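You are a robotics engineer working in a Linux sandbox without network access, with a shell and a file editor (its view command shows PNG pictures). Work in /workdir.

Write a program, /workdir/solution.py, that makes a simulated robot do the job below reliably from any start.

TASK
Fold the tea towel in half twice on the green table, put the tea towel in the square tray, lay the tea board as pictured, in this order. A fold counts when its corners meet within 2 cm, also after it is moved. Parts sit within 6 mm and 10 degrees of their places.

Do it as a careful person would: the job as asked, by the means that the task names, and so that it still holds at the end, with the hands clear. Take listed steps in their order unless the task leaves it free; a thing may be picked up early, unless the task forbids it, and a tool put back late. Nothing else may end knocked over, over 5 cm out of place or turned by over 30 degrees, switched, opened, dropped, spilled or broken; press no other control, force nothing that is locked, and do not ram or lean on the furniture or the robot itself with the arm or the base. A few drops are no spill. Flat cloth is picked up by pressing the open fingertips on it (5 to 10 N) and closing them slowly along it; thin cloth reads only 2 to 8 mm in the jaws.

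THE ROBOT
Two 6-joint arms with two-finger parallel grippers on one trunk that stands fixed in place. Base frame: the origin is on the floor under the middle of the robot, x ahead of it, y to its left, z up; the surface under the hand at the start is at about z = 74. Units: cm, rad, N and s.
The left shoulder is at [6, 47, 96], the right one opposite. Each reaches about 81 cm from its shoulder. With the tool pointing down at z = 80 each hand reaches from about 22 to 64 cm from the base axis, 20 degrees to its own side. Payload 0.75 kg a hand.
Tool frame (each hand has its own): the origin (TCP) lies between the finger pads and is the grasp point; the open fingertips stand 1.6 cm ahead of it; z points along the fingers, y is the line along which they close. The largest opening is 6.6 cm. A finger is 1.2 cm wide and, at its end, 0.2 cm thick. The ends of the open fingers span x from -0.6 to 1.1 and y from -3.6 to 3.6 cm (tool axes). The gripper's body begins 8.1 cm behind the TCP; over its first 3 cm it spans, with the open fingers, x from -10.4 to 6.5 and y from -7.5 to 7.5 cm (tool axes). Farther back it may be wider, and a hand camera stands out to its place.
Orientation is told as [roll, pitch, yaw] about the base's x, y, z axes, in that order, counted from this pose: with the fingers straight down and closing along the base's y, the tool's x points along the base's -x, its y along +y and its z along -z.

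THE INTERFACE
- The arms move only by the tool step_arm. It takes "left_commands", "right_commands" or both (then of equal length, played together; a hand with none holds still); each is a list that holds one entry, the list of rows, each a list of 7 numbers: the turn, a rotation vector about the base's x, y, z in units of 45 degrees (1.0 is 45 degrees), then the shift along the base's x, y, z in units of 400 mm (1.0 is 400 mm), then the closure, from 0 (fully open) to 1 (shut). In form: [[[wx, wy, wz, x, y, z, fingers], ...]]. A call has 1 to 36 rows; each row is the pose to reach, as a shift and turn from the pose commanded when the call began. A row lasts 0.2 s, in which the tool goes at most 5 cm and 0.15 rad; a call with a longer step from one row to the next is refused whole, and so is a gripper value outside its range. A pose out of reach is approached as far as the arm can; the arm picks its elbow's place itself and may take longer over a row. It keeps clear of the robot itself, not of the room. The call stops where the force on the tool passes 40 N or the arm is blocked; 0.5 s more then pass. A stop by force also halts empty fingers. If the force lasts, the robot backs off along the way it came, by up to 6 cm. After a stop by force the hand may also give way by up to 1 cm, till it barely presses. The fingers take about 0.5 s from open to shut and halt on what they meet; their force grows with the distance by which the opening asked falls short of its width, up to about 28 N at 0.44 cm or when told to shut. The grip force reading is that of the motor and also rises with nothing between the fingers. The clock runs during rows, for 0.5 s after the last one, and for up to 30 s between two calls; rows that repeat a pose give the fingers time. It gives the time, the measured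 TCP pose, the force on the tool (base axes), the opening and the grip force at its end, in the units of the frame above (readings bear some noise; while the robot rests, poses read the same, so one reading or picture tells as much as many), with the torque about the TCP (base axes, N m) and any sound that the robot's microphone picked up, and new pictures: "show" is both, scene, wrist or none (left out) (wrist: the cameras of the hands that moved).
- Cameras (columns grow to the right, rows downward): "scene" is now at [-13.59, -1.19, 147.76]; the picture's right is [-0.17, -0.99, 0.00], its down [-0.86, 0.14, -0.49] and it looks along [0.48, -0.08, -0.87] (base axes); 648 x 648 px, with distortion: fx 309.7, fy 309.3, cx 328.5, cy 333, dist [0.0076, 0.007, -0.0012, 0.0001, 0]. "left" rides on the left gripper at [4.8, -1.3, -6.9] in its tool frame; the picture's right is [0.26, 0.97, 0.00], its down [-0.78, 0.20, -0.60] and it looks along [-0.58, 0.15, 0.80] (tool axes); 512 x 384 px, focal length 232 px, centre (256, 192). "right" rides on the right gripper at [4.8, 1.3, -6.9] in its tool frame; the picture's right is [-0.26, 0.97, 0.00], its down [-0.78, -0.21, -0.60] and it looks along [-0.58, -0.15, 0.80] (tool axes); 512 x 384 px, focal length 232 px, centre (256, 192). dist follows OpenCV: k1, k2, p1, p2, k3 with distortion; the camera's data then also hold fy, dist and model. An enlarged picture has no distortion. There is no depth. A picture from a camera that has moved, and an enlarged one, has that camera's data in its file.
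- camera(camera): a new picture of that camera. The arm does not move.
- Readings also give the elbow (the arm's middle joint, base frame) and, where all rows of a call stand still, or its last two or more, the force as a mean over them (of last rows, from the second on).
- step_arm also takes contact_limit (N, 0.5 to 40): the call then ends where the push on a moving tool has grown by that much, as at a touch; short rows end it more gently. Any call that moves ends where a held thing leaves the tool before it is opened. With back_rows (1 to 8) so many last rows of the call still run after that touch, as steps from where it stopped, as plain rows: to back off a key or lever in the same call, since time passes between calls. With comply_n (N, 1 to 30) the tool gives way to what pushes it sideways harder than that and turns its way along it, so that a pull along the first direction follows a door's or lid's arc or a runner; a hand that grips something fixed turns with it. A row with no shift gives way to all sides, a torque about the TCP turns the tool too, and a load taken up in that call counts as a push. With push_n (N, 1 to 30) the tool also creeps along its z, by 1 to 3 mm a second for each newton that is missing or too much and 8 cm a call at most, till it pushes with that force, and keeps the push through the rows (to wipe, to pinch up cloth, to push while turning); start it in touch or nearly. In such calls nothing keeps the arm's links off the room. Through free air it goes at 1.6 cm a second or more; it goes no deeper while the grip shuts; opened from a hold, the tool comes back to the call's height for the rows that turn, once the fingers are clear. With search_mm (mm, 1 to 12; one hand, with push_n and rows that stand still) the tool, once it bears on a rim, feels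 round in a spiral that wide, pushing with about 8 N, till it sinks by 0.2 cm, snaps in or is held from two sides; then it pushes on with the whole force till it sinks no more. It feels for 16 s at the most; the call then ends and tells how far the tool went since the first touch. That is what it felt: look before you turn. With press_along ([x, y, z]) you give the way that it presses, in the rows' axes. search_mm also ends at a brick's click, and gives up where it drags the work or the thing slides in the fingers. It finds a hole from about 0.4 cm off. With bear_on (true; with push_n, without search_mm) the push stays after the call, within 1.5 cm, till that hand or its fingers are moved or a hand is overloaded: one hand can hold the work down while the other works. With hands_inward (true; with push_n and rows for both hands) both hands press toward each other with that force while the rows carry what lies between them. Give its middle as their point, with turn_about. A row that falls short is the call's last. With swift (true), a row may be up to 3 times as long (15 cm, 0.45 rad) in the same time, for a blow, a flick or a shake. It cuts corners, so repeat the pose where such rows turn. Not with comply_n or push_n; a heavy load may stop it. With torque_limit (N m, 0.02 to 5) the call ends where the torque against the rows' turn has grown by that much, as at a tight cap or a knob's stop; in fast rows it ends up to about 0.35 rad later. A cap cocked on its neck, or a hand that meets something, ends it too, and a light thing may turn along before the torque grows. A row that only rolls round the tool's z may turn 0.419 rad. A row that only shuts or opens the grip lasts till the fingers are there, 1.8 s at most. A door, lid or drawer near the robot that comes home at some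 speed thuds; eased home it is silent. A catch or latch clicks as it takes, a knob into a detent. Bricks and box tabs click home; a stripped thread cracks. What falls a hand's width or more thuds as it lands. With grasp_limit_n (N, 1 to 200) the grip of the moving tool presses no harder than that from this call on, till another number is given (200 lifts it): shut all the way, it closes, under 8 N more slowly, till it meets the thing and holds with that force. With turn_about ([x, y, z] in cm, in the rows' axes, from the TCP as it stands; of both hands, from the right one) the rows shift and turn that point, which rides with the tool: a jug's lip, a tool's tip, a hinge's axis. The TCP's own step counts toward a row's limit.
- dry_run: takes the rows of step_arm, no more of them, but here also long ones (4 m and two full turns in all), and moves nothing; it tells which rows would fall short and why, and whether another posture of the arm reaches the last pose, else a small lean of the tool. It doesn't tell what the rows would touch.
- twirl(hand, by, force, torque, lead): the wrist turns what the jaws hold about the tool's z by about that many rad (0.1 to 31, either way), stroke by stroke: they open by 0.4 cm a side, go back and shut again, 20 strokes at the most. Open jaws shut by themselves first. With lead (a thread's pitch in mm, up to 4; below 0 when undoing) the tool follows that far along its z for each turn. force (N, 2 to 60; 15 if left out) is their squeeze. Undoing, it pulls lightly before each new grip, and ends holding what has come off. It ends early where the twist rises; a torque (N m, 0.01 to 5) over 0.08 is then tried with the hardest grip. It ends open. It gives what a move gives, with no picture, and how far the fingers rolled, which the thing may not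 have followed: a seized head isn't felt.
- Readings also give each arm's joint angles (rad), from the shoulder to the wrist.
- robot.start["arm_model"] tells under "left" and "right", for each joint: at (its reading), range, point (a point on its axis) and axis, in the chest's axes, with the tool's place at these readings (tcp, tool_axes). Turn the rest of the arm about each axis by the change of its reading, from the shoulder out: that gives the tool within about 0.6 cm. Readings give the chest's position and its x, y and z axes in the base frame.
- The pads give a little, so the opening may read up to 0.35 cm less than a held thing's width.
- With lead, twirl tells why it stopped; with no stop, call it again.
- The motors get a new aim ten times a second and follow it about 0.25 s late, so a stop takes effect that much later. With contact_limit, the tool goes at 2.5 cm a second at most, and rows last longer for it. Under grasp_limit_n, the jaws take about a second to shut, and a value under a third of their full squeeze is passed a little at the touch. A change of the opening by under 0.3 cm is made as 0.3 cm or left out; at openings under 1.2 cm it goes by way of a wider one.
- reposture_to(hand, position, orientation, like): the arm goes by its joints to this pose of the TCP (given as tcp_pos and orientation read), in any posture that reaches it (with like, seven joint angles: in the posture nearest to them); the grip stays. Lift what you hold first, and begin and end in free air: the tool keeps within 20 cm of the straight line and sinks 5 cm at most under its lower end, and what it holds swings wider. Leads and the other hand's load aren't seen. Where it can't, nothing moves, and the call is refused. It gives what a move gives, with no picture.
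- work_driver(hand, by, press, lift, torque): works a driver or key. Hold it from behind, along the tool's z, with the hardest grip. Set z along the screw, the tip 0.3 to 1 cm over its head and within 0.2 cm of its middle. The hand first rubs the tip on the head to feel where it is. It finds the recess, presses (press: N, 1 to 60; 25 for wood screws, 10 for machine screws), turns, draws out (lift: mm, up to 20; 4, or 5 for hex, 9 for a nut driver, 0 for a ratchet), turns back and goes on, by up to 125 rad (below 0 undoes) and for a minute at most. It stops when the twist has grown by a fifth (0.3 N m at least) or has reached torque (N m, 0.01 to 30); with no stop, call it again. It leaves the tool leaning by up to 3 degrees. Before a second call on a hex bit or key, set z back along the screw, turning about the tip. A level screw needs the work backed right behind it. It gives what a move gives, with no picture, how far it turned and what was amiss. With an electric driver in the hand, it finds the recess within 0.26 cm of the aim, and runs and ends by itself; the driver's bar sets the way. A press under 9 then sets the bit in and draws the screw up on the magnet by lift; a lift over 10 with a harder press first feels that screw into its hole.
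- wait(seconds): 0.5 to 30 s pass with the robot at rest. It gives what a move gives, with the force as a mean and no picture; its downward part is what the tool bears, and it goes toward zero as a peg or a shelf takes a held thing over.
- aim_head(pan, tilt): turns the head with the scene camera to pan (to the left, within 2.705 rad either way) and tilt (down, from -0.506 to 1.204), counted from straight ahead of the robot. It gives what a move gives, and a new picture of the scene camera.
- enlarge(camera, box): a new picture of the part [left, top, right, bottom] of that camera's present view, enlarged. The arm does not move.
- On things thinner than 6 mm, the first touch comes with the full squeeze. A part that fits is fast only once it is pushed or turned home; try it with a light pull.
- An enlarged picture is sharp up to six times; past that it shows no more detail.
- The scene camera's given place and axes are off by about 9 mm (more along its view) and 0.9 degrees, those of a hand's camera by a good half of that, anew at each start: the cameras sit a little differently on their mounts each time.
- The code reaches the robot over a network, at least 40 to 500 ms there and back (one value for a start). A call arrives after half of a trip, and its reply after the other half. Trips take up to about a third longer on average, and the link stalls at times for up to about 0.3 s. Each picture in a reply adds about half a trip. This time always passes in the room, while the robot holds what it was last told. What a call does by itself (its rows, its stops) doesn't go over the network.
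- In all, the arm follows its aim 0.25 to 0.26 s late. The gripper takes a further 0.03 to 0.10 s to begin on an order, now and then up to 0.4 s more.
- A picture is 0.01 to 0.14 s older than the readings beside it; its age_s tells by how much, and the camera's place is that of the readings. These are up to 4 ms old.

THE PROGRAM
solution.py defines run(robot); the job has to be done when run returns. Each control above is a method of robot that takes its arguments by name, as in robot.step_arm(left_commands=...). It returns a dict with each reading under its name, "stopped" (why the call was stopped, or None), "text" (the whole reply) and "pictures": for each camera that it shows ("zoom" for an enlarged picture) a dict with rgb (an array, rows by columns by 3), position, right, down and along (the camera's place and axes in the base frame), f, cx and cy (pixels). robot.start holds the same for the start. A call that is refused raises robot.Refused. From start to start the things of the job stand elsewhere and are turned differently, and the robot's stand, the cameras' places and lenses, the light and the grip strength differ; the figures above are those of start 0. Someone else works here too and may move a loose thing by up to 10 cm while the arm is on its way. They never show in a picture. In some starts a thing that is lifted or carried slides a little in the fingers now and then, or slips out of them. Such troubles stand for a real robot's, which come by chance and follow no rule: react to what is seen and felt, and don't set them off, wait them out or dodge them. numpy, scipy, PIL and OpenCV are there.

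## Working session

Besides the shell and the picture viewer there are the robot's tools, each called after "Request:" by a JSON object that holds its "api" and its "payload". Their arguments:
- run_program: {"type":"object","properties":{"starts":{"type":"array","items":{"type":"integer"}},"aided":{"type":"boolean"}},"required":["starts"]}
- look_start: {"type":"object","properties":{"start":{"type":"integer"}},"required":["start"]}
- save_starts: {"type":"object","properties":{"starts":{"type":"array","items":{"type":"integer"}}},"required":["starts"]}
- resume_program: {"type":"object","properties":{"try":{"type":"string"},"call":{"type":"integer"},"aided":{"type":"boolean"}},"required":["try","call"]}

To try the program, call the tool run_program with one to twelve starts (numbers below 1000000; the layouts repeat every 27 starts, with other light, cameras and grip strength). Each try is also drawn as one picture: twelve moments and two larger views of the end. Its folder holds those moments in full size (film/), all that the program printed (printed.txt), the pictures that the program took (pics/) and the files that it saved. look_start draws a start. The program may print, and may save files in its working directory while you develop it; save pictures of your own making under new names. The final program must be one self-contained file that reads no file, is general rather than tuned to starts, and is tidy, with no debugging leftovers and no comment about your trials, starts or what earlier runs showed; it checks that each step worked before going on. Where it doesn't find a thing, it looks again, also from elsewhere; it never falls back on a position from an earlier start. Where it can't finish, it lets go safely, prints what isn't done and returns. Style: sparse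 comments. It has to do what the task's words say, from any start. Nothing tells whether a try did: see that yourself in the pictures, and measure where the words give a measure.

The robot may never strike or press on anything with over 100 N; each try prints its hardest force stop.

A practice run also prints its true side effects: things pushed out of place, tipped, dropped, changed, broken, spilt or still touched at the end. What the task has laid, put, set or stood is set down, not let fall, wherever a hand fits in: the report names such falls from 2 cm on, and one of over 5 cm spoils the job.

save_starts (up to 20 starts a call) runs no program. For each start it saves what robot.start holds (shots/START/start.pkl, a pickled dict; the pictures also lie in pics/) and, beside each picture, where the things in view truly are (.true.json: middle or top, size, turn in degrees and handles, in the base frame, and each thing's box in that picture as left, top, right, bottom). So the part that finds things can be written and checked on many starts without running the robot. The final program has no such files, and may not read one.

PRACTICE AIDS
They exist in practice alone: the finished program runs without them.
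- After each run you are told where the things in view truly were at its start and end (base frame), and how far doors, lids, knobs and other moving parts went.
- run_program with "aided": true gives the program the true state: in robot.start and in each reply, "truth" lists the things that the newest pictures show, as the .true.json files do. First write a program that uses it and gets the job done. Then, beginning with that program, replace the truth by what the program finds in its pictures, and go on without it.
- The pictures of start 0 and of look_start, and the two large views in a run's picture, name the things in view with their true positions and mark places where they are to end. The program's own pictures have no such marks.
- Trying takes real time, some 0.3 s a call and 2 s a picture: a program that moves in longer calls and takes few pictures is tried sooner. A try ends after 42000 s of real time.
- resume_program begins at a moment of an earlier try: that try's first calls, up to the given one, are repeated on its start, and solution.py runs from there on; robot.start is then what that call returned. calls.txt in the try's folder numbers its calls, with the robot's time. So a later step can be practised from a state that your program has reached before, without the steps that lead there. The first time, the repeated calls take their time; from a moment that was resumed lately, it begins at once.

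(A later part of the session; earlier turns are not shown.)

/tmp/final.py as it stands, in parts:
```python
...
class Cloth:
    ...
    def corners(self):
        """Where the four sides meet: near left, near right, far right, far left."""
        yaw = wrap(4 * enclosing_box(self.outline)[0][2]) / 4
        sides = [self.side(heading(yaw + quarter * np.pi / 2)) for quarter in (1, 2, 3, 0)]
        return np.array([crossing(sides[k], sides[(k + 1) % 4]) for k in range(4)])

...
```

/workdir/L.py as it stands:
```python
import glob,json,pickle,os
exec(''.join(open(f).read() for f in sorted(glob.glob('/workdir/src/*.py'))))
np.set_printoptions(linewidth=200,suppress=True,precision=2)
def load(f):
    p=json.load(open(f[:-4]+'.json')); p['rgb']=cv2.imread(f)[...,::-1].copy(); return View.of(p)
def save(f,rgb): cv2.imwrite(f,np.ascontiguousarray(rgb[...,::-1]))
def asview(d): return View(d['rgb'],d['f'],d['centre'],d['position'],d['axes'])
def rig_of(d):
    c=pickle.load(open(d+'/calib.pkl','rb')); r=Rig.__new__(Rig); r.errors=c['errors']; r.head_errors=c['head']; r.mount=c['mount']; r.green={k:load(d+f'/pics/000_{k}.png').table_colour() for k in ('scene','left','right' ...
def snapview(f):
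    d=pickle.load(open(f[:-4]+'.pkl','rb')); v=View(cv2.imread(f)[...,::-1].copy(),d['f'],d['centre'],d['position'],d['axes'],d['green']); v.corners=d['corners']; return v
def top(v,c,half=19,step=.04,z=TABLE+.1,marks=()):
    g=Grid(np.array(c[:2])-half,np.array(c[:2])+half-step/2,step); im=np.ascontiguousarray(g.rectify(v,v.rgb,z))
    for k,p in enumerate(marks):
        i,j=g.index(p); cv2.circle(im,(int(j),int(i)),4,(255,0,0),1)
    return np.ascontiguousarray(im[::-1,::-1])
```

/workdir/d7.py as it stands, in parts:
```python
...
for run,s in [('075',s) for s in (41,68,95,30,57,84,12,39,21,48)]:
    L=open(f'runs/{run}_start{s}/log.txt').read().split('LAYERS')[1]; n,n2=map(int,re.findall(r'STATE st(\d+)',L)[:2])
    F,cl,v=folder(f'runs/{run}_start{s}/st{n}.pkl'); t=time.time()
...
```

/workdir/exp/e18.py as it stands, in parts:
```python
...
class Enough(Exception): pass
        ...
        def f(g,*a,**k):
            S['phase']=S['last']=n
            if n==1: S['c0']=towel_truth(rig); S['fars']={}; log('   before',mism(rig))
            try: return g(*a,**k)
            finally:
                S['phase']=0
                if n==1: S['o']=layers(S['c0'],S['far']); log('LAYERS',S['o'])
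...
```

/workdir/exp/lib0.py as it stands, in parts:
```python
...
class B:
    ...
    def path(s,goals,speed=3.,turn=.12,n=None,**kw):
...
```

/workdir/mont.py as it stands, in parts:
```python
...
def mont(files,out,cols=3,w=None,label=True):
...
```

```bash
cd /workdir; for s in 81 99 101 100 107 84 82 86 106; do echo "== $s"; awk '/taking/{f=1} f' runs/080_start$s/log.txt | grep -E "taking|carrying|@ t|@ stage|press|jaws \[|stopped|shift|to_tray" | grep -v SNAP | cut -c1-190 | head -24; done
```

```text
== 81
   taking 1.2 [[41.8, 4.1], [42.5, -10.5], [56.9, -9.5], [55.9, 5.3]]
   taking 0.7 [[37.8, 2.6], [37.8, -11.7], [52.1, -11.7], [52.1, 2.6]]
   carrying 1.2 0.65 -1.5 [ 0.42  0.   18.  ]
      press [-0.2  -0.18  0.75]
      press [-0.13  0.22  0.6 ]
   @ tin jaws 3.77 tips [50.6  1.   1.4] A(55.1,2.8,z3.4) T(55.1,3.7,z2.7) U(54.6,4.1,z2.9) B(54.3,4.9,z1.5)
   jaws [0.41]
   @ ttook jaws 0.41 tips [50.6  2.1  1.1] A(55.5,4.6,z3.0) T(55.6,5.0,z2.6) U(54.3,5.4,z3.0) B(53.8,5.2,z0.1)
   @ tland jaws 0.41 tips [58.1 28.   1.9] A(61.4,32.2,z3.7) T(61.5,32.7,z3.2) U(59.8,32.4,z3.8) B(59.6,32.0,z0.6)
#296-322 t=581.5 rt=2792 to_tray  4 -> None
   @ stage 0 A(58.7,37.1,z1.4) T(58.7,37.1,z0.9) U(57.7,36.7,z0.1) B(58.5,33.7,z0.6) [ 0.9  1.1 -0.4  0.3] 1.9 3.0 ev -0.02 corners [[50.5, 34.3], [51.0, 19.2], [64.7, 26.2], [63.9, 39.9]]
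== 99
   taking inf [[41.0, -1.8], [40.3, -16.8], [54.8, -16.2], [54.8, -2.0]]
   taking 0.7 [[33.6, -4.5], [33.6, -18.8], [47.8, -18.8], [47.8, -4.5]]
      press [-0.05  0.09  0.66] [-0.12 -0.12  0.62]
#253-261 t=465.8 rt=1867 shift [[ 40.97  -1.85]
#253-261 t=465.8 rt=1867 to_tray  4 -> None
   @ stage 2 A(46.3,-4.6,z0.8) T(46.6,-4.8,z0.5) U(46.2,-3.5,z0.2) B(45.9,-3.8,z0.1) [ 0.7 -0.   0.5  0.1] 0.7 0.8 ev 0.62 corners [[32.4, -3.2], [32.1, -18.1], [46.3, -18.5], [46.8, -3.7]]
   taking 0.7 [[32.4, -3.2], [32.1, -18.1], [46.4, -17.7], [46.8, -3.6]]
   taking 0.7 [[33.6, -4.5], [33.6, -18.8], [47.8, -18.8], [47.8, -4.5]]
   carrying 0.6 0.7 -1.6 [ 0.06  0.   18.  ]
      press [0.03 0.03 0.73]
      press [-0.37  0.22  0.6 ]
      press [-0.36  0.29  0.58]
   @ tin jaws 3.97 tips [41.3 -7.3  1.5] A(45.6,-4.4,z0.9) T(45.9,-4.5,z0.7) U(45.6,-3.7,z1.0) B(45.0,-3.7,z0.6)
   jaws [0.44]
   @ ttook jaws 0.44 tips [41.2 -6.3  1. ] A(47.0,-4.7,z3.3) T(47.3,-4.9,z3.0) U(46.2,-4.0,z3.6) B(45.1,-3.8,z1.7)
   @ tland jaws 0.44 tips [59.2 16.8  1.7] A(65.0,18.5,z4.2) T(65.3,18.5,z3.5) U(63.8,19.6,z4.3) B(63.0,19.4,z2.7)
#267-298 t=527.9 rt=2447 to_tray  8 -> None
   @ stage 0 A(62.7,26.1,z2.2) T(60.9,26.9,z1.6) U(59.6,27.4,z0.1) B(60.5,20.5,z2.6) [ 1.3  1.2 -1.5 -0.7] 1.7 1.9 ev 0.20 corners [[53.8, 28.6], [49.2, 13.7], [64.7, 14.6], [67.2, 27.1]]
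   [call 338 stopped] stopped in row 2 (right hand): the force on the tool passed its limit at 40 N (the reading
== 101
   taking 3.7 [[46.8, 0.6], [46.5, -14.1], [61.6, -12.9], [59.5, 2.4]]
   taking 0.7 [[39.2, 4.0], [39.2, -10.2], [53.4, -10.2], [53.4, 4.0]]
   carrying 0.4 0.65 -1.28 [ 0.06  0.   18.  ]
      press [-0.09 -0.26  0.83]
      press [-0.26  0.25  0.41]
      press [-0.42  0.16  0.45]
   @ tin jaws 3.76 tips [55.1 -2.2  1.2] A(57.8,-1.5,z1.9) T(59.1,1.7,z1.4) U(57.5,2.3,z1.6) B(58.2,1.4,z1.1)
   jaws [0.4]
   @ ttook jaws 0.4 tips [54.9 -1.   1.1] A(58.3,-1.1,z2.5) T(59.7,1.0,z2.7) U(57.9,1.6,z2.9) B(58.0,1.6,z1.6)
   @ tland jaws 0.4 tips [64.5 25.4  1.9] A(67.9,25.5,z3.2) T(69.2,27.5,z3.7) U(67.3,28.2,z3.8) B(67.3,28.4,z2.3)
#269-300 t=606.4 rt=2992 to_tray  4 -> None
   @ stage 0 A(66.6,34.8,z2.5) T(68.7,35.4,z0.6) U(67.0,36.2,z0.1) B(67.8,35.2,z0.4) [-0.2  0.9 -2.   2. ] 1.5 2.3 ev 0.21 corners [[57.0, 34.8], [56.5, 20.7], [71.3, 24.1], [73.2, 36.2]]
== 100
   taking 1.9 [[42.3, -2.0], [43.9, -16.4], [58.2, -16.2], [56.6, -0.7]]
   taking 0.6 [[37.8, -1.0], [37.8, -15.2], [52.1, -15.2], [52.1, -1.0]]
   carrying 1.3 0.7 -1.47 [ 0.66  0.   18.  ]
      press [-0.03 -0.07  0.7 ]
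      press [-0.26  0.19  0.49]
      press [-0.26  0.47  0.49]
   @ tin jaws 3.81 tips [51.6 -5.   1.4] A(55.4,-2.5,z2.1) T(56.0,-1.8,z0.7) U(55.9,-0.3,z0.9) B(55.2,-0.6,z0.1)
   jaws [0.39]
   @ ttook jaws 0.39 tips [51.6 -4.   1. ] A(55.8,-2.2,z3.8) T(55.9,-1.5,z2.7) U(55.2,-0.2,z2.5) B(54.7,-0.5,z0.1)
   @ tland jaws 0.39 tips [56.1 26.4  1.7] A(58.4,30.6,z4.4) T(57.8,31.2,z3.5) U(56.5,31.8,z3.5) B(56.4,31.3,z0.6)
#299-330 t=625.5 rt=2977 to_tray  4 -> None
   @ stage 3 A(57.9,31.7,z2.4) T(57.7,31.9,z1.3) U(56.5,32.4,z0.7) B(56.7,32.2,z0.6) [-0.3  0.2 -0.3 -0.4] 1.2 1.3 ev 0.16 corners [[47.8, 23.6], [56.9, 13.1], [68.5, 21.8], [58.9, 31.9]]
== 107
   taking 1.0 [[42.0, 6.0], [43.5, -8.5], [56.1, -8.5], [56.8, 5.8]]
   taking 1.0 [[41.7, 6.6], [41.7, -7.6], [55.9, -7.6], [55.9, 6.6]]
   carrying 1.6 0.75 -1.62 [ 1.02  0.   18.  ]
      press [-0.06 -0.14  0.76]
      press [-0.43  0.43  0.4 ]
      press [-0.34  0.24  0.36]
   @ tin jaws 3.72 tips [50.9  2.3  1.4] A(55.5,5.2,z2.2) T(55.8,6.0,z2.0) U(55.2,6.1,z2.0) B(54.6,5.9,z1.5)
   jaws [0.49]
   @ ttook jaws 0.49 tips [51.5  3.4  0.8] A(56.1,5.3,z3.5) T(56.6,6.1,z2.6) U(55.8,6.4,z2.0) B(54.9,6.0,z1.6)
   @ tland jaws 0.39 tips [58.7 38.5  2. ] A(59.9,43.5,z5.1) T(59.4,44.3,z4.5) U(58.8,43.8,z4.6) B(58.5,42.8,z4.2)
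#238-269 t=510.4 rt=2482 to_tray  4 -> None
   @ stage 0 A(58.7,44.4,z2.2) T(58.9,44.7,z2.2) U(58.0,44.7,z1.0) B(57.8,44.3,z0.6) [ 0.3  0.  -0.5 -0.4] 0.9 1.3 ev -0.03 corners [[59.6, 45.5], [51.5, 33.4], [63.7, 26.1], [71.0, 37.7]]
== 84
   taking 1.0 [[41.9, 5.4], [43.3, -9.0], [55.8, -8.9], [55.8, 6.0]]
   taking 1.0 [[41.7, 6.6], [41.7, -7.6], [55.9, -7.6], [55.9, 6.6]]
   carrying 1.3 0.75 -1.57 [ 1.62  0.   18.  ]
      press [-0.16 -0.06  0.73]
      press [-0.26  0.54  0.38]
      press [-0.74  0.43  0.39]
      press [-0.13  0.32  0.38]
   @ tin jaws 3.76 tips [50.   2.   1.5] A(54.4,5.2,z1.4) T(54.1,5.8,z1.5) U(53.8,6.5,z1.7) B(52.9,6.0,z1.2)
   jaws [0.46]
   @ ttook jaws 0.46 tips [50.4  3.3  0.5] A(55.2,5.5,z2.2) T(55.7,5.4,z1.9) U(53.8,6.3,z0.1) B(53.5,5.9,z0.2)
   @ tland jaws 0.38 tips [63.1 33.3  1.8] A(60.7,39.1,z3.6) T(60.6,39.5,z3.2) U(59.8,36.0,z0.9) B(60.1,36.5,z0.7)
#253-290 t=549.3 rt=2519 to_tray  4 -> None
   @ stage 0 A(60.0,39.2,z1.1) T(60.0,39.4,z0.9) U(58.9,39.0,z0.8) B(59.2,38.6,z0.6) [-0.2  1.2 -0.7 -0.5] 1.6 1.4 ev -0.38 corners [[60.7, 39.3], [59.9, 25.3], [75.4, 25.8], [74.4, 39.3]]
== 82
   taking 4.8 [[40.5, -0.9], [40.8, -15.6], [55.1, -15.2], [54.6, -0.8]]
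   taking 0.7 [[34.0, -3.8], [34.0, -18.0], [48.2, -18.0], [48.2, -3.8]]
      press [-0.14  0.25  0.7 ] [-0.43 -0.22  0.59]
#258-267 t=453.7 rt=1876 shift [[ 40.46  -0.9 ]
#258-267 t=453.7 rt=1876 to_tray  4 -> None
   @ stage 2 A(46.4,-3.4,z0.8) T(47.0,-3.3,z0.5) U(47.0,-3.3,z0.2) B(47.1,-3.5,z0.1) [ 0.3 -0.2 -0.1  0.3] 0.3 0.5 ev 0.61 corners [[32.9, -2.9], [33.1, -17.4], [47.1, -17.4], [47.4, -3.3]]
   taking 0.7 [[32.9, -2.9], [33.1, -17.4], [47.2, -17.5], [47.3, -3.2]]
   taking 0.7 [[34.0, -3.8], [34.0, -18.0], [48.2, -18.0], [48.2, -3.8]]
   carrying 0.3 0.7 -1.58 [ 0.06  0.   18.  ]
      press [-0.28 -0.34  0.69]
      press [-0.14 -0.18  0.72]
      press [-0.11  0.43  0.55]
      press [-0.1   0.35  0.52]
   @ tin jaws 3.82 tips [41.8 -7.   1.5] A(46.4,-3.0,z1.5) T(46.8,-2.9,z1.1) U(47.1,-3.1,z0.9) B(46.6,-3.0,z0.6)
   jaws [0.46]
   @ ttook jaws 0.46 tips [42.  -5.8  0.9] A(47.6,-2.9,z3.1) T(47.8,-2.7,z2.4) U(47.6,-2.6,z2.2) B(46.9,-2.9,z2.0)
   @ tland jaws 0.46 tips [57.4 20.8  1.7] A(62.7,23.7,z4.3) T(62.8,24.3,z3.0) U(62.6,24.2,z2.9) B(61.9,23.9,z2.6)
#273-308 t=518.3 rt=2473 to_tray  8 -> None
   @ stage 3 A(62.7,25.0,z1.2) T(63.1,24.9,z0.9) U(63.0,24.7,z0.7) B(62.6,24.6,z0.6) [ 0.6  0.3  0.3 -0.4] 0.5 0.8 ev 0.38 corners [[49.9, 25.5], [49.5, 10.6], [64.0, 10.5], [63.8, 25.0]]
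== 86
   taking 5.5 [[41.7, -3.6], [41.1, -18.3], [55.7, -18.1], [55.4, -3.1]]
   taking 0.7 [[34.0, -3.2], [34.0, -17.4], [48.3, -17.4], [48.3, -3.2]]
      press [-0.21  0.18  0.62] [-0.45 -0.28  0.57]
#260-268 t=424.5 rt=1836 shift [[ 41.73  -3.65]
#260-268 t=424.5 rt=1836 to_tray  4 -> None
   @ stage 2 A(46.7,-3.0,z0.6) T(47.1,-2.8,z0.4) U(46.4,-1.8,z0.2) B(46.1,-1.8,z0.1) [ 0.2 -0.1  0.8  0.1] 0.6 0.7 ev 0.52 corners [[32.8, -2.4], [33.1, -16.9], [47.2, -16.9], [47.1, -1.8]]
   taking 0.6 [[32.8, -2.4], [33.1, -16.9], [47.2, -16.9], [47.1, -1.8]]
   taking 0.7 [[34.0, -3.2], [34.0, -17.4], [48.3, -17.4], [48.3, -3.2]]
   carrying 0.5 0.75 -1.56 [ 0.06  0.   18.  ]
      press [-0.07 -0.11  0.71]
      press [-0.13  0.38  0.47]
      press [-0.28  0.31  0.45]
   @ tin jaws 3.71 tips [41.5 -5.8  1.5] A(46.9,-3.2,z1.9) T(47.3,-2.7,z2.0) U(46.4,-1.9,z1.0) B(45.7,-1.6,z0.1)
   jaws [0.47]
   @ ttook jaws 0.47 tips [41.8 -4.6  0.9] A(47.4,-2.2,z2.6) T(47.6,-1.7,z2.0) U(46.2,-1.7,z0.3) B(45.5,-1.6,z0.1)
   @ tland jaws 0.47 tips [60.  17.3  1.9] A(65.6,19.6,z4.1) T(65.8,20.2,z3.3) U(64.5,20.2,z1.7) B(63.8,20.2,z1.1)
#274-305 t=481.0 rt=2386 to_tray  8 -> None
   @ stage 3 A(65.5,20.7,z1.1) T(65.8,20.9,z0.8) U(64.9,21.2,z0.6) B(64.4,21.0,z0.6) [ 0.3 -0.1 -0.  -0.3] 0.3 0.5 ev 0.31 corners [[52.1, 21.1], [52.5, 6.5], [66.6, 6.9], [66.1, 21.1]]
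== 106
   taking 0.9 [[40.9, -0.2], [41.2, -14.9], [55.3, -14.7], [54.7, 0.3]]
   taking 0.6 [[38.2, -1.1], [38.2, -15.3], [52.5, -15.3], [52.5, -1.1]]
   carrying 0.3 0.7 -1.54 [-0.3  0.  18. ]
      press [-0.53 -0.29  0.79]
      press [-0.47 -0.33  0.85]
      press [-0.15  0.31  0.48]
   @ tin jaws 3.78 tips [49.3 -3.7  1.4] A(54.0,-1.4,z1.3) T(54.1,-0.7,z1.5) U(53.6,0.2,z1.4) B(52.9,0.1,z0.1)
   jaws [0.37]
   @ ttook jaws 0.37 tips [49.6 -2.7  1. ] A(54.9,-1.1,z3.0) T(54.8,-0.4,z2.2) U(53.7,0.3,z1.7) B(52.7,0.0,z0.1)
   @ tland jaws 0.37 tips [58.4 27.   2. ] A(63.9,26.8,z4.0) T(64.1,27.3,z3.5) U(63.4,28.1,z3.4) B(62.2,28.5,z1.0)
#252-282 t=466.6 rt=2054 to_tray  4 -> None
   @ stage 3 A(64.2,27.9,z1.3) T(64.4,28.0,z1.1) U(63.6,28.8,z0.6) B(63.3,28.7,z0.6) [ 1.4 -0.3  1.  -0.5] 0.7 0.9 ev 0.33 corners [[52.6, 34.3], [46.7, 19.9], [59.8, 15.0], [65.3, 29.2]]
```

```bash
cd /workdir && cat wm3.py; cat mont.py | head -20; cat seq.py | head -30
```

```text
# wm3.py DIR cols tags... : grid of tagged snaps of one run dir
import sys,glob,cv2,numpy as np,os
d=sys.argv[1]; C=int(sys.argv[2]); W=int(os.environ.get('W',400)); H=W*3//4; ims=[]
for t in sys.argv[3:]:
    f=sorted(glob.glob(f'runs/{d}/s*_{t}.png')) or sorted(glob.glob(f'runs/{d}/{t}.png'))
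    if not f: ims.append(np.zeros((H,W,3),np.uint8)); continue
    im=cv2.imread(f[int(os.environ.get('K',0))%len(f)]); h,w=im.shape[:2]
    if t[-1] in 'LRw': im=np.uint8(255*(im[::-1,::-1][h//8:7*h//8,w//8:7*w//8]/255)**.5)
    else: im=im[h//8:7*h//8]
    im=cv2.resize(im,(W,H),interpolation=cv2.INTER_AREA); cv2.putText(im,t,(5,16),0,.55,(0,255,255),2); ims.append(im)
while len(ims)%C: ims.append(np.zeros((H,W,3),np.uint8))
cv2.imwrite('pics/a.png',np.vstack([np.hstack(ims[i:i+C]) for i in range(0,len(ims),C)]))
import cv2,sys,numpy as np,os
def mont(files,out,cols=3,w=None,label=True):
    ims=[cv2.imread(f) if isinstance(f,str) else f for f in files]
    if w: ims=[cv2.resize(i,(w,int(i.shape[0]*w/i.shape[1])),interpolation=cv2.INTER_AREA if w<i.shape[1] else cv2.INTER_CUBIC) for i in ims]
    H=max(i.shape[0] for i in ims);W=max(i.shape[1] for i in ims)
    rows=(len(ims)+cols-1)//cols
    M=np.zeros((rows*H,cols*W,3),np.uint8)
    for k,i in enumerate(ims):
        i=i.copy()
        if label and isinstance(files[k],str): cv2.putText(i,os.path.basename(files[k])[:-4],(3,14),0,0.5,(0,255,255),1)
        M[k//cols*H:k//cols*H+i.shape[0],k%cols*W:k%cols*W+i.shape[1]]=i
    cv2.imwrite(out,M)
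if __name__=='__main__':
    mont(sys.argv[4:],sys.argv[1],int(sys.argv[2]),int(sys.argv[3]) or None)
# seq.py RUN starts... : rows of top views of the snaps
from L import *
import sys
def snapcloth(f):
    d=pickle.load(open(f[:-4]+'.pkl','rb')); v=snapview(f); o=np.unpackbits(d['others'])[:v.rgb.shape[0]*v.rgb.shape[1]].reshape(v.rgb.shape[:2])>0
    g=np.unpackbits(d['ground'])[:MAP.xy[...,0].size].reshape(MAP.shape)>0 if 'ground' in d else np.ones(MAP.shape,bool)
    return v,Cloth(v,d['middle'],d['floor'],o,g)
def row(d,n,size=260,half=21,skip=0):
    ims=[]
    for f in sorted(glob.glob(d+'/s[0-9]*.png'))[skip:][:n]:
        v=snapview(f); c=v.corners.mean(0) if v.corners is not None else [44,0]
        im=top(v,c,half,2*half/size); im=cv2.resize(im,(size,size)); cv2.putText(im,d.split('start')[1]+':'+os.path.basename(f)[1:-4]+' (%.0f,%.0f)'%tuple(c[:2]),(3,14),0,.45,(255,255,0),1); ims.append(im)
    return np.hstack(ims+[np.zeros((size,size,3),np.uint8)]*(n-len(ims)))
if __name__=='__main__':
    n=int(os.environ.get('N',6)); save('pics/a.png',np.vstack([row(f'runs/{sys.argv[1]}_start{s}',n,int(os.environ.get('S',260)),int(os.environ.get('H',21)),int(os.environ.get('K',0))) for s in sys.argv[2:]]))
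```

```bash
cd /workdir && cat > tl.py <<'EOF'
import sys,glob,cv2,numpy as np,os
from mont import mont
run=sys.argv[1]; tags=sys.argv[2].split(','); ims=[]
for s in sys.argv[3:]:
    d=f'runs/{run}_start{s}'; fs=sorted(glob.glob(d+'/s[0-9]*.png'),key=lambda f:int(os.path.basename(f)[1:].split('_')[0].split('.')[0]))
    for t in tags:
        nxt=t.endswith('+'); t0=t.rstrip('+'); k=[i for i,f in enumerate(fs) if f.endswith('_'+t0+'.png')]
        if not k or k[-1]+nxt>=len(fs): ims.append(np.zeros((10,10,3),np.uint8)+0); ims[-1]=cv2.resize(ims[-1],(W,W)); continue
        im=cv2.imread(fs[k[-1]+nxt]); W=int(os.environ.get('W',330))
        if t0[-1] in 'LR': im=np.uint8(255*(im[::-1,::-1]/255)**.5)
        im=cv2.resize(im,(W,W*im.shape[0]//im.shape[1]),interpolation=cv2.INTER_AREA); cv2.putText(im,s+' '+t,(5,16),0,.55,(0,255,255),2); ims.append(im)
mont(ims,'pics/a.png',int(os.environ.get('C',len(tags))))
EOF
C=6 W=300 python3 tl.py 080 tland,tland+ 81 99 101 100 107 84 82 86 106
```

```text
(no output)
```

View /workdir/pics/a.png

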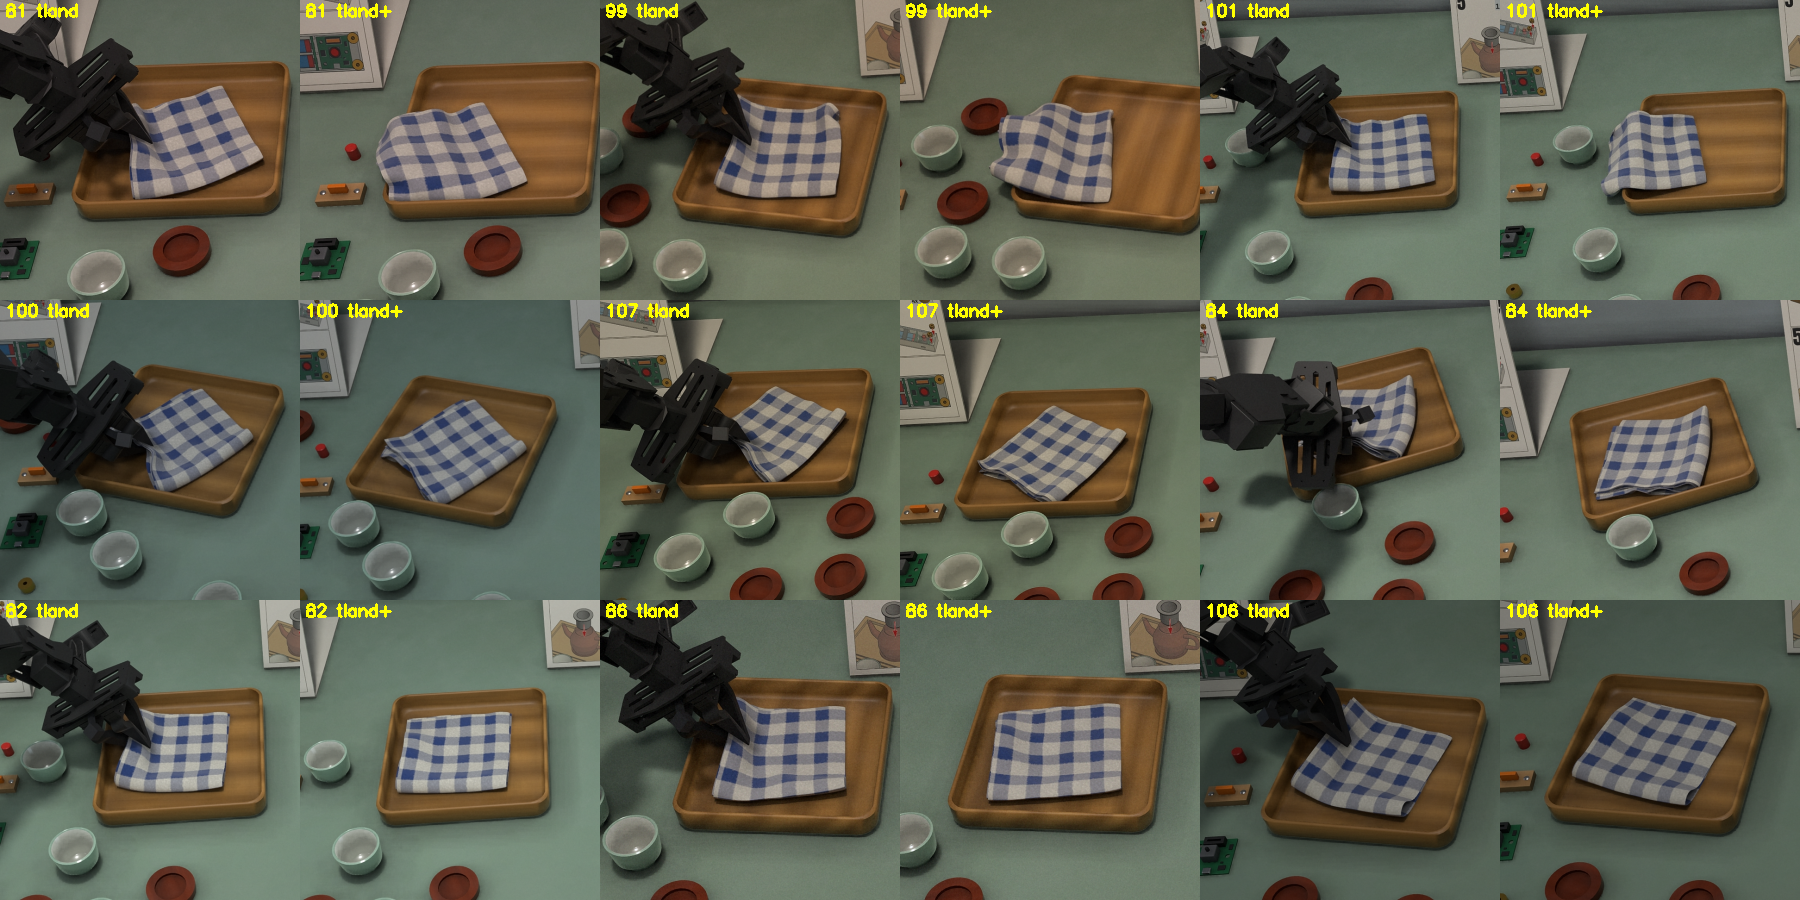

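```bash
cd /workdir && for s in 81 82 84 86 99 100 106 107 101 105; do echo "== $s"; awk '/>>> fold1/{f=1} /taking/{f=0} f' runs/080_start$s/log.txt | grep -E "@ (aim left|land|stage|took)|jaws \[|stopped" | sed -E 's/\[[-0-9. ]*\] [0-9.]+ [0-9.]+ ev.*//' | cut -c1-190 | tail -5; done
```

```text
== 81
#282 t=504.9 rt=2197 SNAP tookL [[27.5, 3.5, 74.2], [54.9, 4.9, 74.1], [54.7, 5.2, 74.2], [27.4, 3.8, 74.7]] open 0.47 top 76.2 jaws [0.46, 0.24]
   @ aim left [[27.53, 5.18], [27.73, -9.13], [55.59, -9.04], [55.8, 5.15]] start [29.12  3.02] grip [29.47  3.27] end [53.6   3.49 75.6 ]
#286 t=514.6 rt=2301 SNAP land [[54.9, 2.6, 76.4], [55.1, 4.9, 74.1], [54.8, 5.2, 74.2], [54.6, 3.3, 76.7]] open 0.26 top 77.8 jaws [0.24, 0.24]
   @ land jaws 0.24 0.24 tips [53.4  3.2  1.7] [53.5 -7.4  1.7] A(54.9,2.6,z2.4) T(54.6,3.3,z2.7) U(54.8,5.2,z0.2) B(55.1,4.9,z0.1)
   @ stage 2 A(55.3,4.1,z0.7) T(55.4,4.5,z0.4) U(54.8,5.2,z0.2) B(55.0,4.9,z0.1) 
== 82
#244 t=410.8 rt=1602 SNAP tookL [[26.3, -1.9, 75.5], [54.3, -1.2, 74.1], [54.2, -1.0, 74.3], [26.4, -1.6, 76.0]] open 0.48 top 76.2 jaws [0.28, 0.23]
   @ aim left [[26.38, -0.5], [26.26, -14.56], [54.24, -15.26], [54.76, -1.07]] start [28.62 -2.93] grip [28.98 -2.46] end [51.81 -2.89 75.6 ]
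#248 t=419.9 rt=1709 SNAP land [[53.6, -3.3, 77.5], [54.3, -1.1, 74.1], [54.2, -0.9, 74.3], [53.1, -2.5, 77.7]] open 0.25 top 77.8 jaws [0.23, 0.21]
   @ land jaws 0.23 0.21 tips [51.6 -3.1  1.8] [ 51.4 -13.    1.7] A(53.6,-3.3,z3.5) T(53.1,-2.5,z3.7) U(54.2,-0.9,z0.3) B(54.3,-1.1,z0.1)
   @ stage 2 A(53.9,-1.1,z1.0) T(54.2,-0.8,z0.5) U(54.2,-0.9,z0.2) B(54.3,-1.1,z0.1) 
== 84
#239 t=445.5 rt=1639 SNAP tookL [[27.1, 4.9, 74.1], [54.8, 5.6, 74.1], [54.8, 6.1, 74.2], [27.3, 5.3, 74.9]] open 0.48 top 77.0 jaws [0.28, 0.25]
   @ aim left [[27.57, 6.87], [27.51, -7.13], [55.31, -8.01], [55.68, 6.22]] start [29.87  4.48] grip [30.18  4.91] end [52.7   4.41 75.6 ]
#243 t=456.1 rt=1753 SNAP land [[53.7, 3.2, 77.1], [55.0, 5.6, 74.3], [54.9, 6.1, 74.4], [53.9, 4.3, 76.6]] open 0.25 top 78.4 jaws [0.25, 0.23]
   @ land jaws 0.25 0.23 tips [52.6  4.2  1.5] [52.2 -5.7  1.7] A(53.7,3.2,z3.1) T(53.9,4.3,z2.6) U(54.9,6.1,z0.4) B(55.0,5.6,z0.3)
   @ stage 2 A(54.8,5.0,z0.7) T(54.8,5.5,z0.5) U(54.9,6.2,z0.3) B(55.0,5.7,z0.1) 
== 86
#246 t=384.7 rt=1569 SNAP tookL [[26.2, -4.5, 74.1], [54.3, -3.2, 74.1], [54.6, -3.2, 74.2], [26.7, -4.0, 75.0]] open 0.48 top 76.9 jaws [0.25, 0.25]
   @ aim left [[25.94, -2.8], [26.65, -17.21], [54.81, -17.59], [55.18, -3.33]] start [28.   -5.12] grip [28.41 -4.75] end [52.58 -5.2  75.6 ]
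#250 t=393.5 rt=1659 SNAP land [[54.5, -6.8, 78.6], [54.2, -3.1, 74.1], [54.6, -3.1, 74.2], [54.2, -5.4, 78.8]] open 0.26 top 79.1 jaws [0.18, 0.22]
   @ land jaws 0.18 0.22 tips [52.7 -5.8  3.6] [ 52.1 -15.5   1.8] A(54.5,-6.8,z4.6) T(54.2,-5.4,z4.8) U(54.6,-3.1,z0.2) B(54.2,-3.1,z0.1)
   @ stage 2 A(55.0,-4.4,z0.6) T(55.4,-4.1,z0.4) U(54.6,-3.1,z0.2) B(54.3,-3.1,z0.1) 
== 99
#239 t=421.9 rt=1584 SNAP tookL [[25.9, -2.3, 75.7], [53.5, -2.2, 74.1], [53.7, -1.9, 74.3], [26.2, -2.5, 76.1]] open 0.47 top 76.8 jaws [0.25, 0.23]
   @ aim left [[25.92, -1.38], [26.21, -14.56], [53.54, -16.54], [54.78, -2.48]] start [27.96 -3.81] grip [28.33 -3.37] end [51.98 -4.27 76.4 ]
#243 t=431.5 rt=1693 SNAP land [[53.7, -4.3, 78.5], [53.6, -2.1, 74.1], [53.8, -1.9, 74.3], [53.1, -3.4, 78.1]] open 0.25 top 78.5 jaws [0.25, 0.22]
   @ land jaws 0.25 0.22 tips [51.8 -4.4  2.4] [ 51.  -13.3   1.7] A(53.7,-4.3,z4.5) T(53.1,-3.4,z4.1) U(53.8,-1.9,z0.3) B(53.6,-2.1,z0.1)
   @ stage 2 A(54.4,-3.0,z0.7) T(54.4,-3.0,z0.4) U(53.9,-1.9,z0.3) B(53.6,-2.1,z0.1) 
== 100
#285 t=532.5 rt=2258 SNAP tookL [[27.5, -3.6, 74.3], [55.3, -0.9, 74.1], [55.5, -0.6, 74.2], [27.8, -3.6, 75.2]] open 0.49 top 76.7 jaws [0.21, 0.27]
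   @ aim left [[27.8, -2.54], [28.87, -16.46], [57.26, -15.47], [56.38, -1.08]] start [30.34 -4.54] grip [30.46 -4.3 ] end [53.54 -2.92 75.6 ]
#289 t=542.5 rt=2369 SNAP land [[55.2, -3.0, 77.3], [55.8, -0.9, 74.1], [56.0, -0.6, 74.2], [54.7, -2.2, 77.1]] open 0.26 top 78.1 jaws [0.21, 0.24]
   @ land jaws 0.21 0.24 tips [53.3 -3.2  1.8] [ 54.1 -13.1   1.7] A(55.2,-3.0,z3.3) T(54.7,-2.2,z3.1) U(56.0,-0.6,z0.2) B(55.8,-0.9,z0.1)
   @ stage 2 A(55.7,-2.1,z0.7) T(56.0,-2.1,z0.4) U(56.0,-0.6,z0.3) B(55.8,-0.9,z0.1) 
== 106
#238 t=388.9 rt=1422 SNAP tookL [[26.6, -1.8, 74.1], [54.2, 0.0, 74.1], [54.0, 0.2, 74.2], [26.7, -1.3, 74.8]] open 0.48 top 76.3 jaws [0.25, 0.25]
   @ aim left [[26.8, -0.22], [26.84, -14.44], [54.79, -14.34], [54.91, -0.16]] start [28.87 -2.34] grip [29.56 -2.12] end [52.23 -1.77 75.6 ]
#242 t=398.6 rt=1514 SNAP land [[54.3, -2.5, 76.5], [54.2, 0.0, 74.1], [54.0, 0.2, 74.2], [53.8, -1.7, 76.7]] open 0.25 top 77.9 jaws [0.25, 0.22]
   @ land jaws 0.25 0.22 tips [52.2 -2.   1.6] [ 51.8 -12.4   1.7] A(54.3,-2.5,z2.5) T(53.8,-1.7,z2.7) U(54.0,0.2,z0.2) B(54.2,0.0,z0.1)
   @ stage 2 A(54.3,-1.2,z0.7) T(54.4,-0.6,z0.4) U(54.0,0.3,z0.2) B(54.2,0.1,z0.1) 
== 107
#224 t=418.1 rt=1656 SNAP tookL [[27.5, 4.7, 74.4], [55.4, 5.6, 74.1], [55.2, 6.0, 74.5], [27.4, 5.3, 75.1]] open 0.48 top 76.9 jaws [0.23, 0.26]
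   @ aim left [[27.57, 6.24], [27.68, -7.58], [55.53, -8.19], [56.12, 5.86]] start [29.68  4.08] grip [30.08  4.31] end [53.34  4.27 75.6 ]
#228 t=428.5 rt=1773 SNAP land [[55.0, 3.4, 76.6], [55.6, 5.7, 74.1], [55.3, 5.9, 74.8], [55.0, 4.3, 77.2]] open 0.24 top 78.2 jaws [0.23, 0.23]
   @ land jaws 0.23 0.23 tips [53.2  3.9  1.7] [52.9 -5.7  1.7] A(55.0,3.4,z2.6) T(55.0,4.3,z3.2) U(55.3,5.9,z0.8) B(55.6,5.7,z0.1)
   @ stage 2 A(55.4,4.9,z1.3) T(56.0,5.6,z0.7) U(55.4,6.0,z0.4) B(55.5,5.7,z0.1) 
== 101
#255 t=516.5 rt=2341 SNAP tookL [[31.0, 0.4, 75.2], [32.5, -1.0, 74.0], [58.7, 1.1, 74.7], [58.3, 2.3, 74.4]] open 0.48 top 76.8 jaws [0.21, 0.25]
   @ aim left [[30.66, 1.59], [32.06, -12.42], [60.03, -11.88], [59.09, 2.23]] start [33.01 -0.57] grip [33.31 -0.25] end [56.54  0.22 75.6 ]
#259 t=527.1 rt=2432 SNAP land [[57.8, 0.1, 77.3], [57.0, -1.0, 75.5], [58.7, 1.3, 74.7], [58.4, 2.3, 74.5]] open 0.25 top 78.1 jaws [0.23, 0.21]
   @ land jaws 0.23 0.21 tips [56.6 -0.1  1.7] [ 56.9 -10.    1.6] A(57.0,-1.0,z1.5) T(57.8,0.1,z3.3) U(58.4,2.3,z0.5) B(58.7,1.3,z0.7)
   @ stage 2 A(57.9,-1.3,z1.5) T(59.2,1.3,z0.9) U(58.4,2.3,z0.4) B(58.7,1.3,z0.5) 
== 105
>>> jaws [0.79]
#274 t=431.8 rt=1662 SNAP took [[27.1, -3.3, 74.1], [54.7, -5.4, 74.1], [55.0, -2.9, 74.1], [27.8, -2.0, 74.1]] open 0.49 top 76.2 jaws [3.93, 0.79]
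   @ took jaws 3.93 0.79 tips [40.8 -6.1  1.5] [ 40.5 -14.2   0.6] A(27.1,-3.3,z0.1) T(27.8,-2.0,z0.1) U(55.0,-2.9,z0.1) B(54.7,-5.4,z0.1)
#275 t=431.8 rt=1663 SNAP tookL [[27.1, -3.3, 74.1], [54.7, -5.4, 74.1], [55.0, -2.9, 74.1], [27.8, -2.0, 74.1]] open 0.49 top 76.2 jaws [3.93, 0.79]
   @ stage 0 A(27.1,-5.2,z0.1) T(28.5,-5.0,z0.3) U(53.7,-5.1,z0.1) B(54.3,-6.1,z0.1) 
```

```bash
cd /workdir && grep -n -B6 -A3 "stopped" runs/080_start99/log.txt | cut -c1-220; grep -n "BOARD" runs/080_start*/log.txt | cut -c1-150; grep -h FINAL runs/080_start*/log.txt | awk '{for(i=1;i<=NF;i++) if($i=="off") print $2,$3,$(i+1)}' | sort -k3 -n -r | head -12
```

```text
19-   #59 observe cup exp [32.76 11.96 74.  ] seen-exp [-0.08 -0.04  0.  ] true-exp [-0.19 -0.04  0.  ] tilt 0 0.0 proof 0.76 open 6.6
20-#57-65 t=116.0 rt=262 take cup[32.76 11.96 74.  ]y0.00p0.90 <left c0.0 l0 310>340> -> False
21-#57-65 t=116.0 rt=262 carry cup[32.76 11.96 74.  ]y0.00p0.90 cup[50.8 30.8 74. ]y0.00p0.00 <left c0.0 l0 310>340> -> False
22-#57-65 t=116.0 rt=262 set_aside cup[32.76 11.96 74.  ]y0.00p0.90 . -> False
23-   #71 observe cup stand exp [37.6 -2.8 74. ] seen-exp [-0.08 -0.08  0.  ] true-exp [-0.13  0.02  0.  ] tilt 0 0.0 proof 0.92 open 6.6
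24-#69-76 t=132.7 rt=294 take cup stand[37.6 -2.8 74. ]y0.00p0.92 <left c0.9 l10 300>330> -> True
25:   [call 77 stopped] stopped in row 7 (left hand): the held thing left the tool; the commanded pose is now the 
26-   FAILED travel
27-#69-79 t=142.3 rt=310 carry cup stand[37.6 -2.8 74. ]y0.00p0.92 cup stand[50.8 30.8 74. ]y0.00p0.00 <left c0.9 l10 300>330> -> False
28-#69-79 t=142.3 rt=310 set_aside cup stand[37.6 -2.8 74. ]y0.00p0.92 . -> False
--
167-#309-316 t=548.9 rt=2501 take cup stand[31.16 26.92 74.  ]y0.00p0.97 <left c0.0 l0 320>300> -> True
168-   #318 in_hand cup stand exp [28.83  2.26 75.74] seen-exp [-0.02 -0.    0.01] true-exp [-0.06  0.06 -0.14] tilt 1 lev 0.0 open 5.6
169-#309-323 t=560.8 rt=2531 carry cup stand[31.16 26.92 74.  ]y0.00p0.97 cup stand[29.2  1.6 74. ]y0.00p0.00 <left c0.0 l0 320>300> -> True
170-   #326 observe cup stand exp [29.2  1.6 74. ] seen-exp [0.12 0.   0.  ] true-exp [ 0.07 -0.08  0.  ] tilt 0 0.0 proof 0.98 open 6.43
171-#323-330 t=574.5 rt=2557 take cup stand[29.2  1.6 74. ]y0.00p0.97 <right c0.0 l0 60>10> -> True
172-   #332 in_hand cup stand exp [ 38.83 -41.75  78.46] seen-exp [-0.15 -0.04  0.06] true-exp [-0.17 -0.12 -0.06] tilt 1 lev 0.0 open 5.6
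173:   [call 338 stopped] stopped in row 2 (right hand): the force on the tool passed its limit at 40 N (the reading
174-#323-338 t=587.3 rt=2591 carry cup stand[29.2  1.6 74. ]y0.00p0.97 cup stand[ 38.59 -42.04  75.6 ]y0.00p0.00 <right c0.0 l0 60>10> -> True
175-   #340 observe cup stand exp [ 38.59 -42.04  75.6 ] seen-exp [0.04 0.04 0.  ] true-exp [0.08 0.06 0.  ] tilt 0 0.0 proof 0.95 open 6.56
176-#338-340 t=589.3 rt=2594 judge cup stand[ 38.59 -42.04  75.6 ]y0.00p0.00 None -> True
runs/080_start106/log.txt:145:   BOARD moved [-0.05  0.13 -0.01] true-mine [ 0.05 -0.03]
runs/080_start106/log.txt:156:   BOARD moved [-0.14  0.17 -0.  ] true-mine [-0.01  0.01]
runs/080_start81/log.txt:173:   BOARD moved [-0.01 -0.31  0.01] true-mine [0.01 0.01]
runs/080_start86/log.txt:54:   BOARD moved [-4.5  -0.97 -0.01] true-mine [0.   0.07]
runs/080_start99/log.txt:177:   BOARD moved [ 0.02  0.08 -0.  ] true-mine [0.08 0.02]
runs/080_start99/log.txt:188:   BOARD moved [-0.24  0.25 -0.01] true-mine [ 0.02 -0.03]
small clay 0.50
clay lid 0.41
celadon cup 0.36
steel infuser 0.34
steel infuser 0.32
small clay 0.32
small clay 0.32
clay lid 0.32
celadon cup 0.32
celadon cup 0.32
steel infuser 0.31
small clay 0.31
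```

```bash
cd /workdir && cat > tv.py <<'EOF'
# tv.py RUN tag starts : top views of the snap that follows a tag
from L import *
import sys
from mont import mont
run=sys.argv[1]; ims=[]; W=int(os.environ.get('W',330)); H=float(os.environ.get('H',11))
for s in sys.argv[3:]:
    d=f'runs/{run}_start{s}'; fs=sorted(glob.glob(d+'/s[0-9]*.png'),key=lambda f:int(os.path.basename(f)[1:].split('_')[0].split('.')[0]))
    for t in sys.argv[2].split(','):
        nxt=t.count('+')-t.count('-'); t0=t.rstrip('+-'); k=[i for i,f in enumerate(fs) if f.endswith('_'+t0+'.png')]
        if not k or k[0]+nxt>=len(fs): ims.append(np.zeros((W,W,3),np.uint8)); continue
        f=fs[k[0]+nxt]; v=snapview(f); cx=json.loads(os.environ.get('CX','0'))
        d_=pickle.load(open(f[:-4]+'.pkl','rb')); c=d_.get('middle',v.corners.mean(0))
        im=cv2.resize(top(v,c,H,2*H/W,marks=v.corners),(W,W)); cv2.putText(im,s+' '+os.path.basename(f)[:-4],(5,16),0,.5,(255,255,0),1); ims.append(im[...,::-1].copy())
mont(ims,'pics/a.png',int(os.environ.get('C',4)))
EOF
W=400 python3 tv.py 080 land+ 81 82 84 86 99 100 106 107
```

```text
(no output)
```

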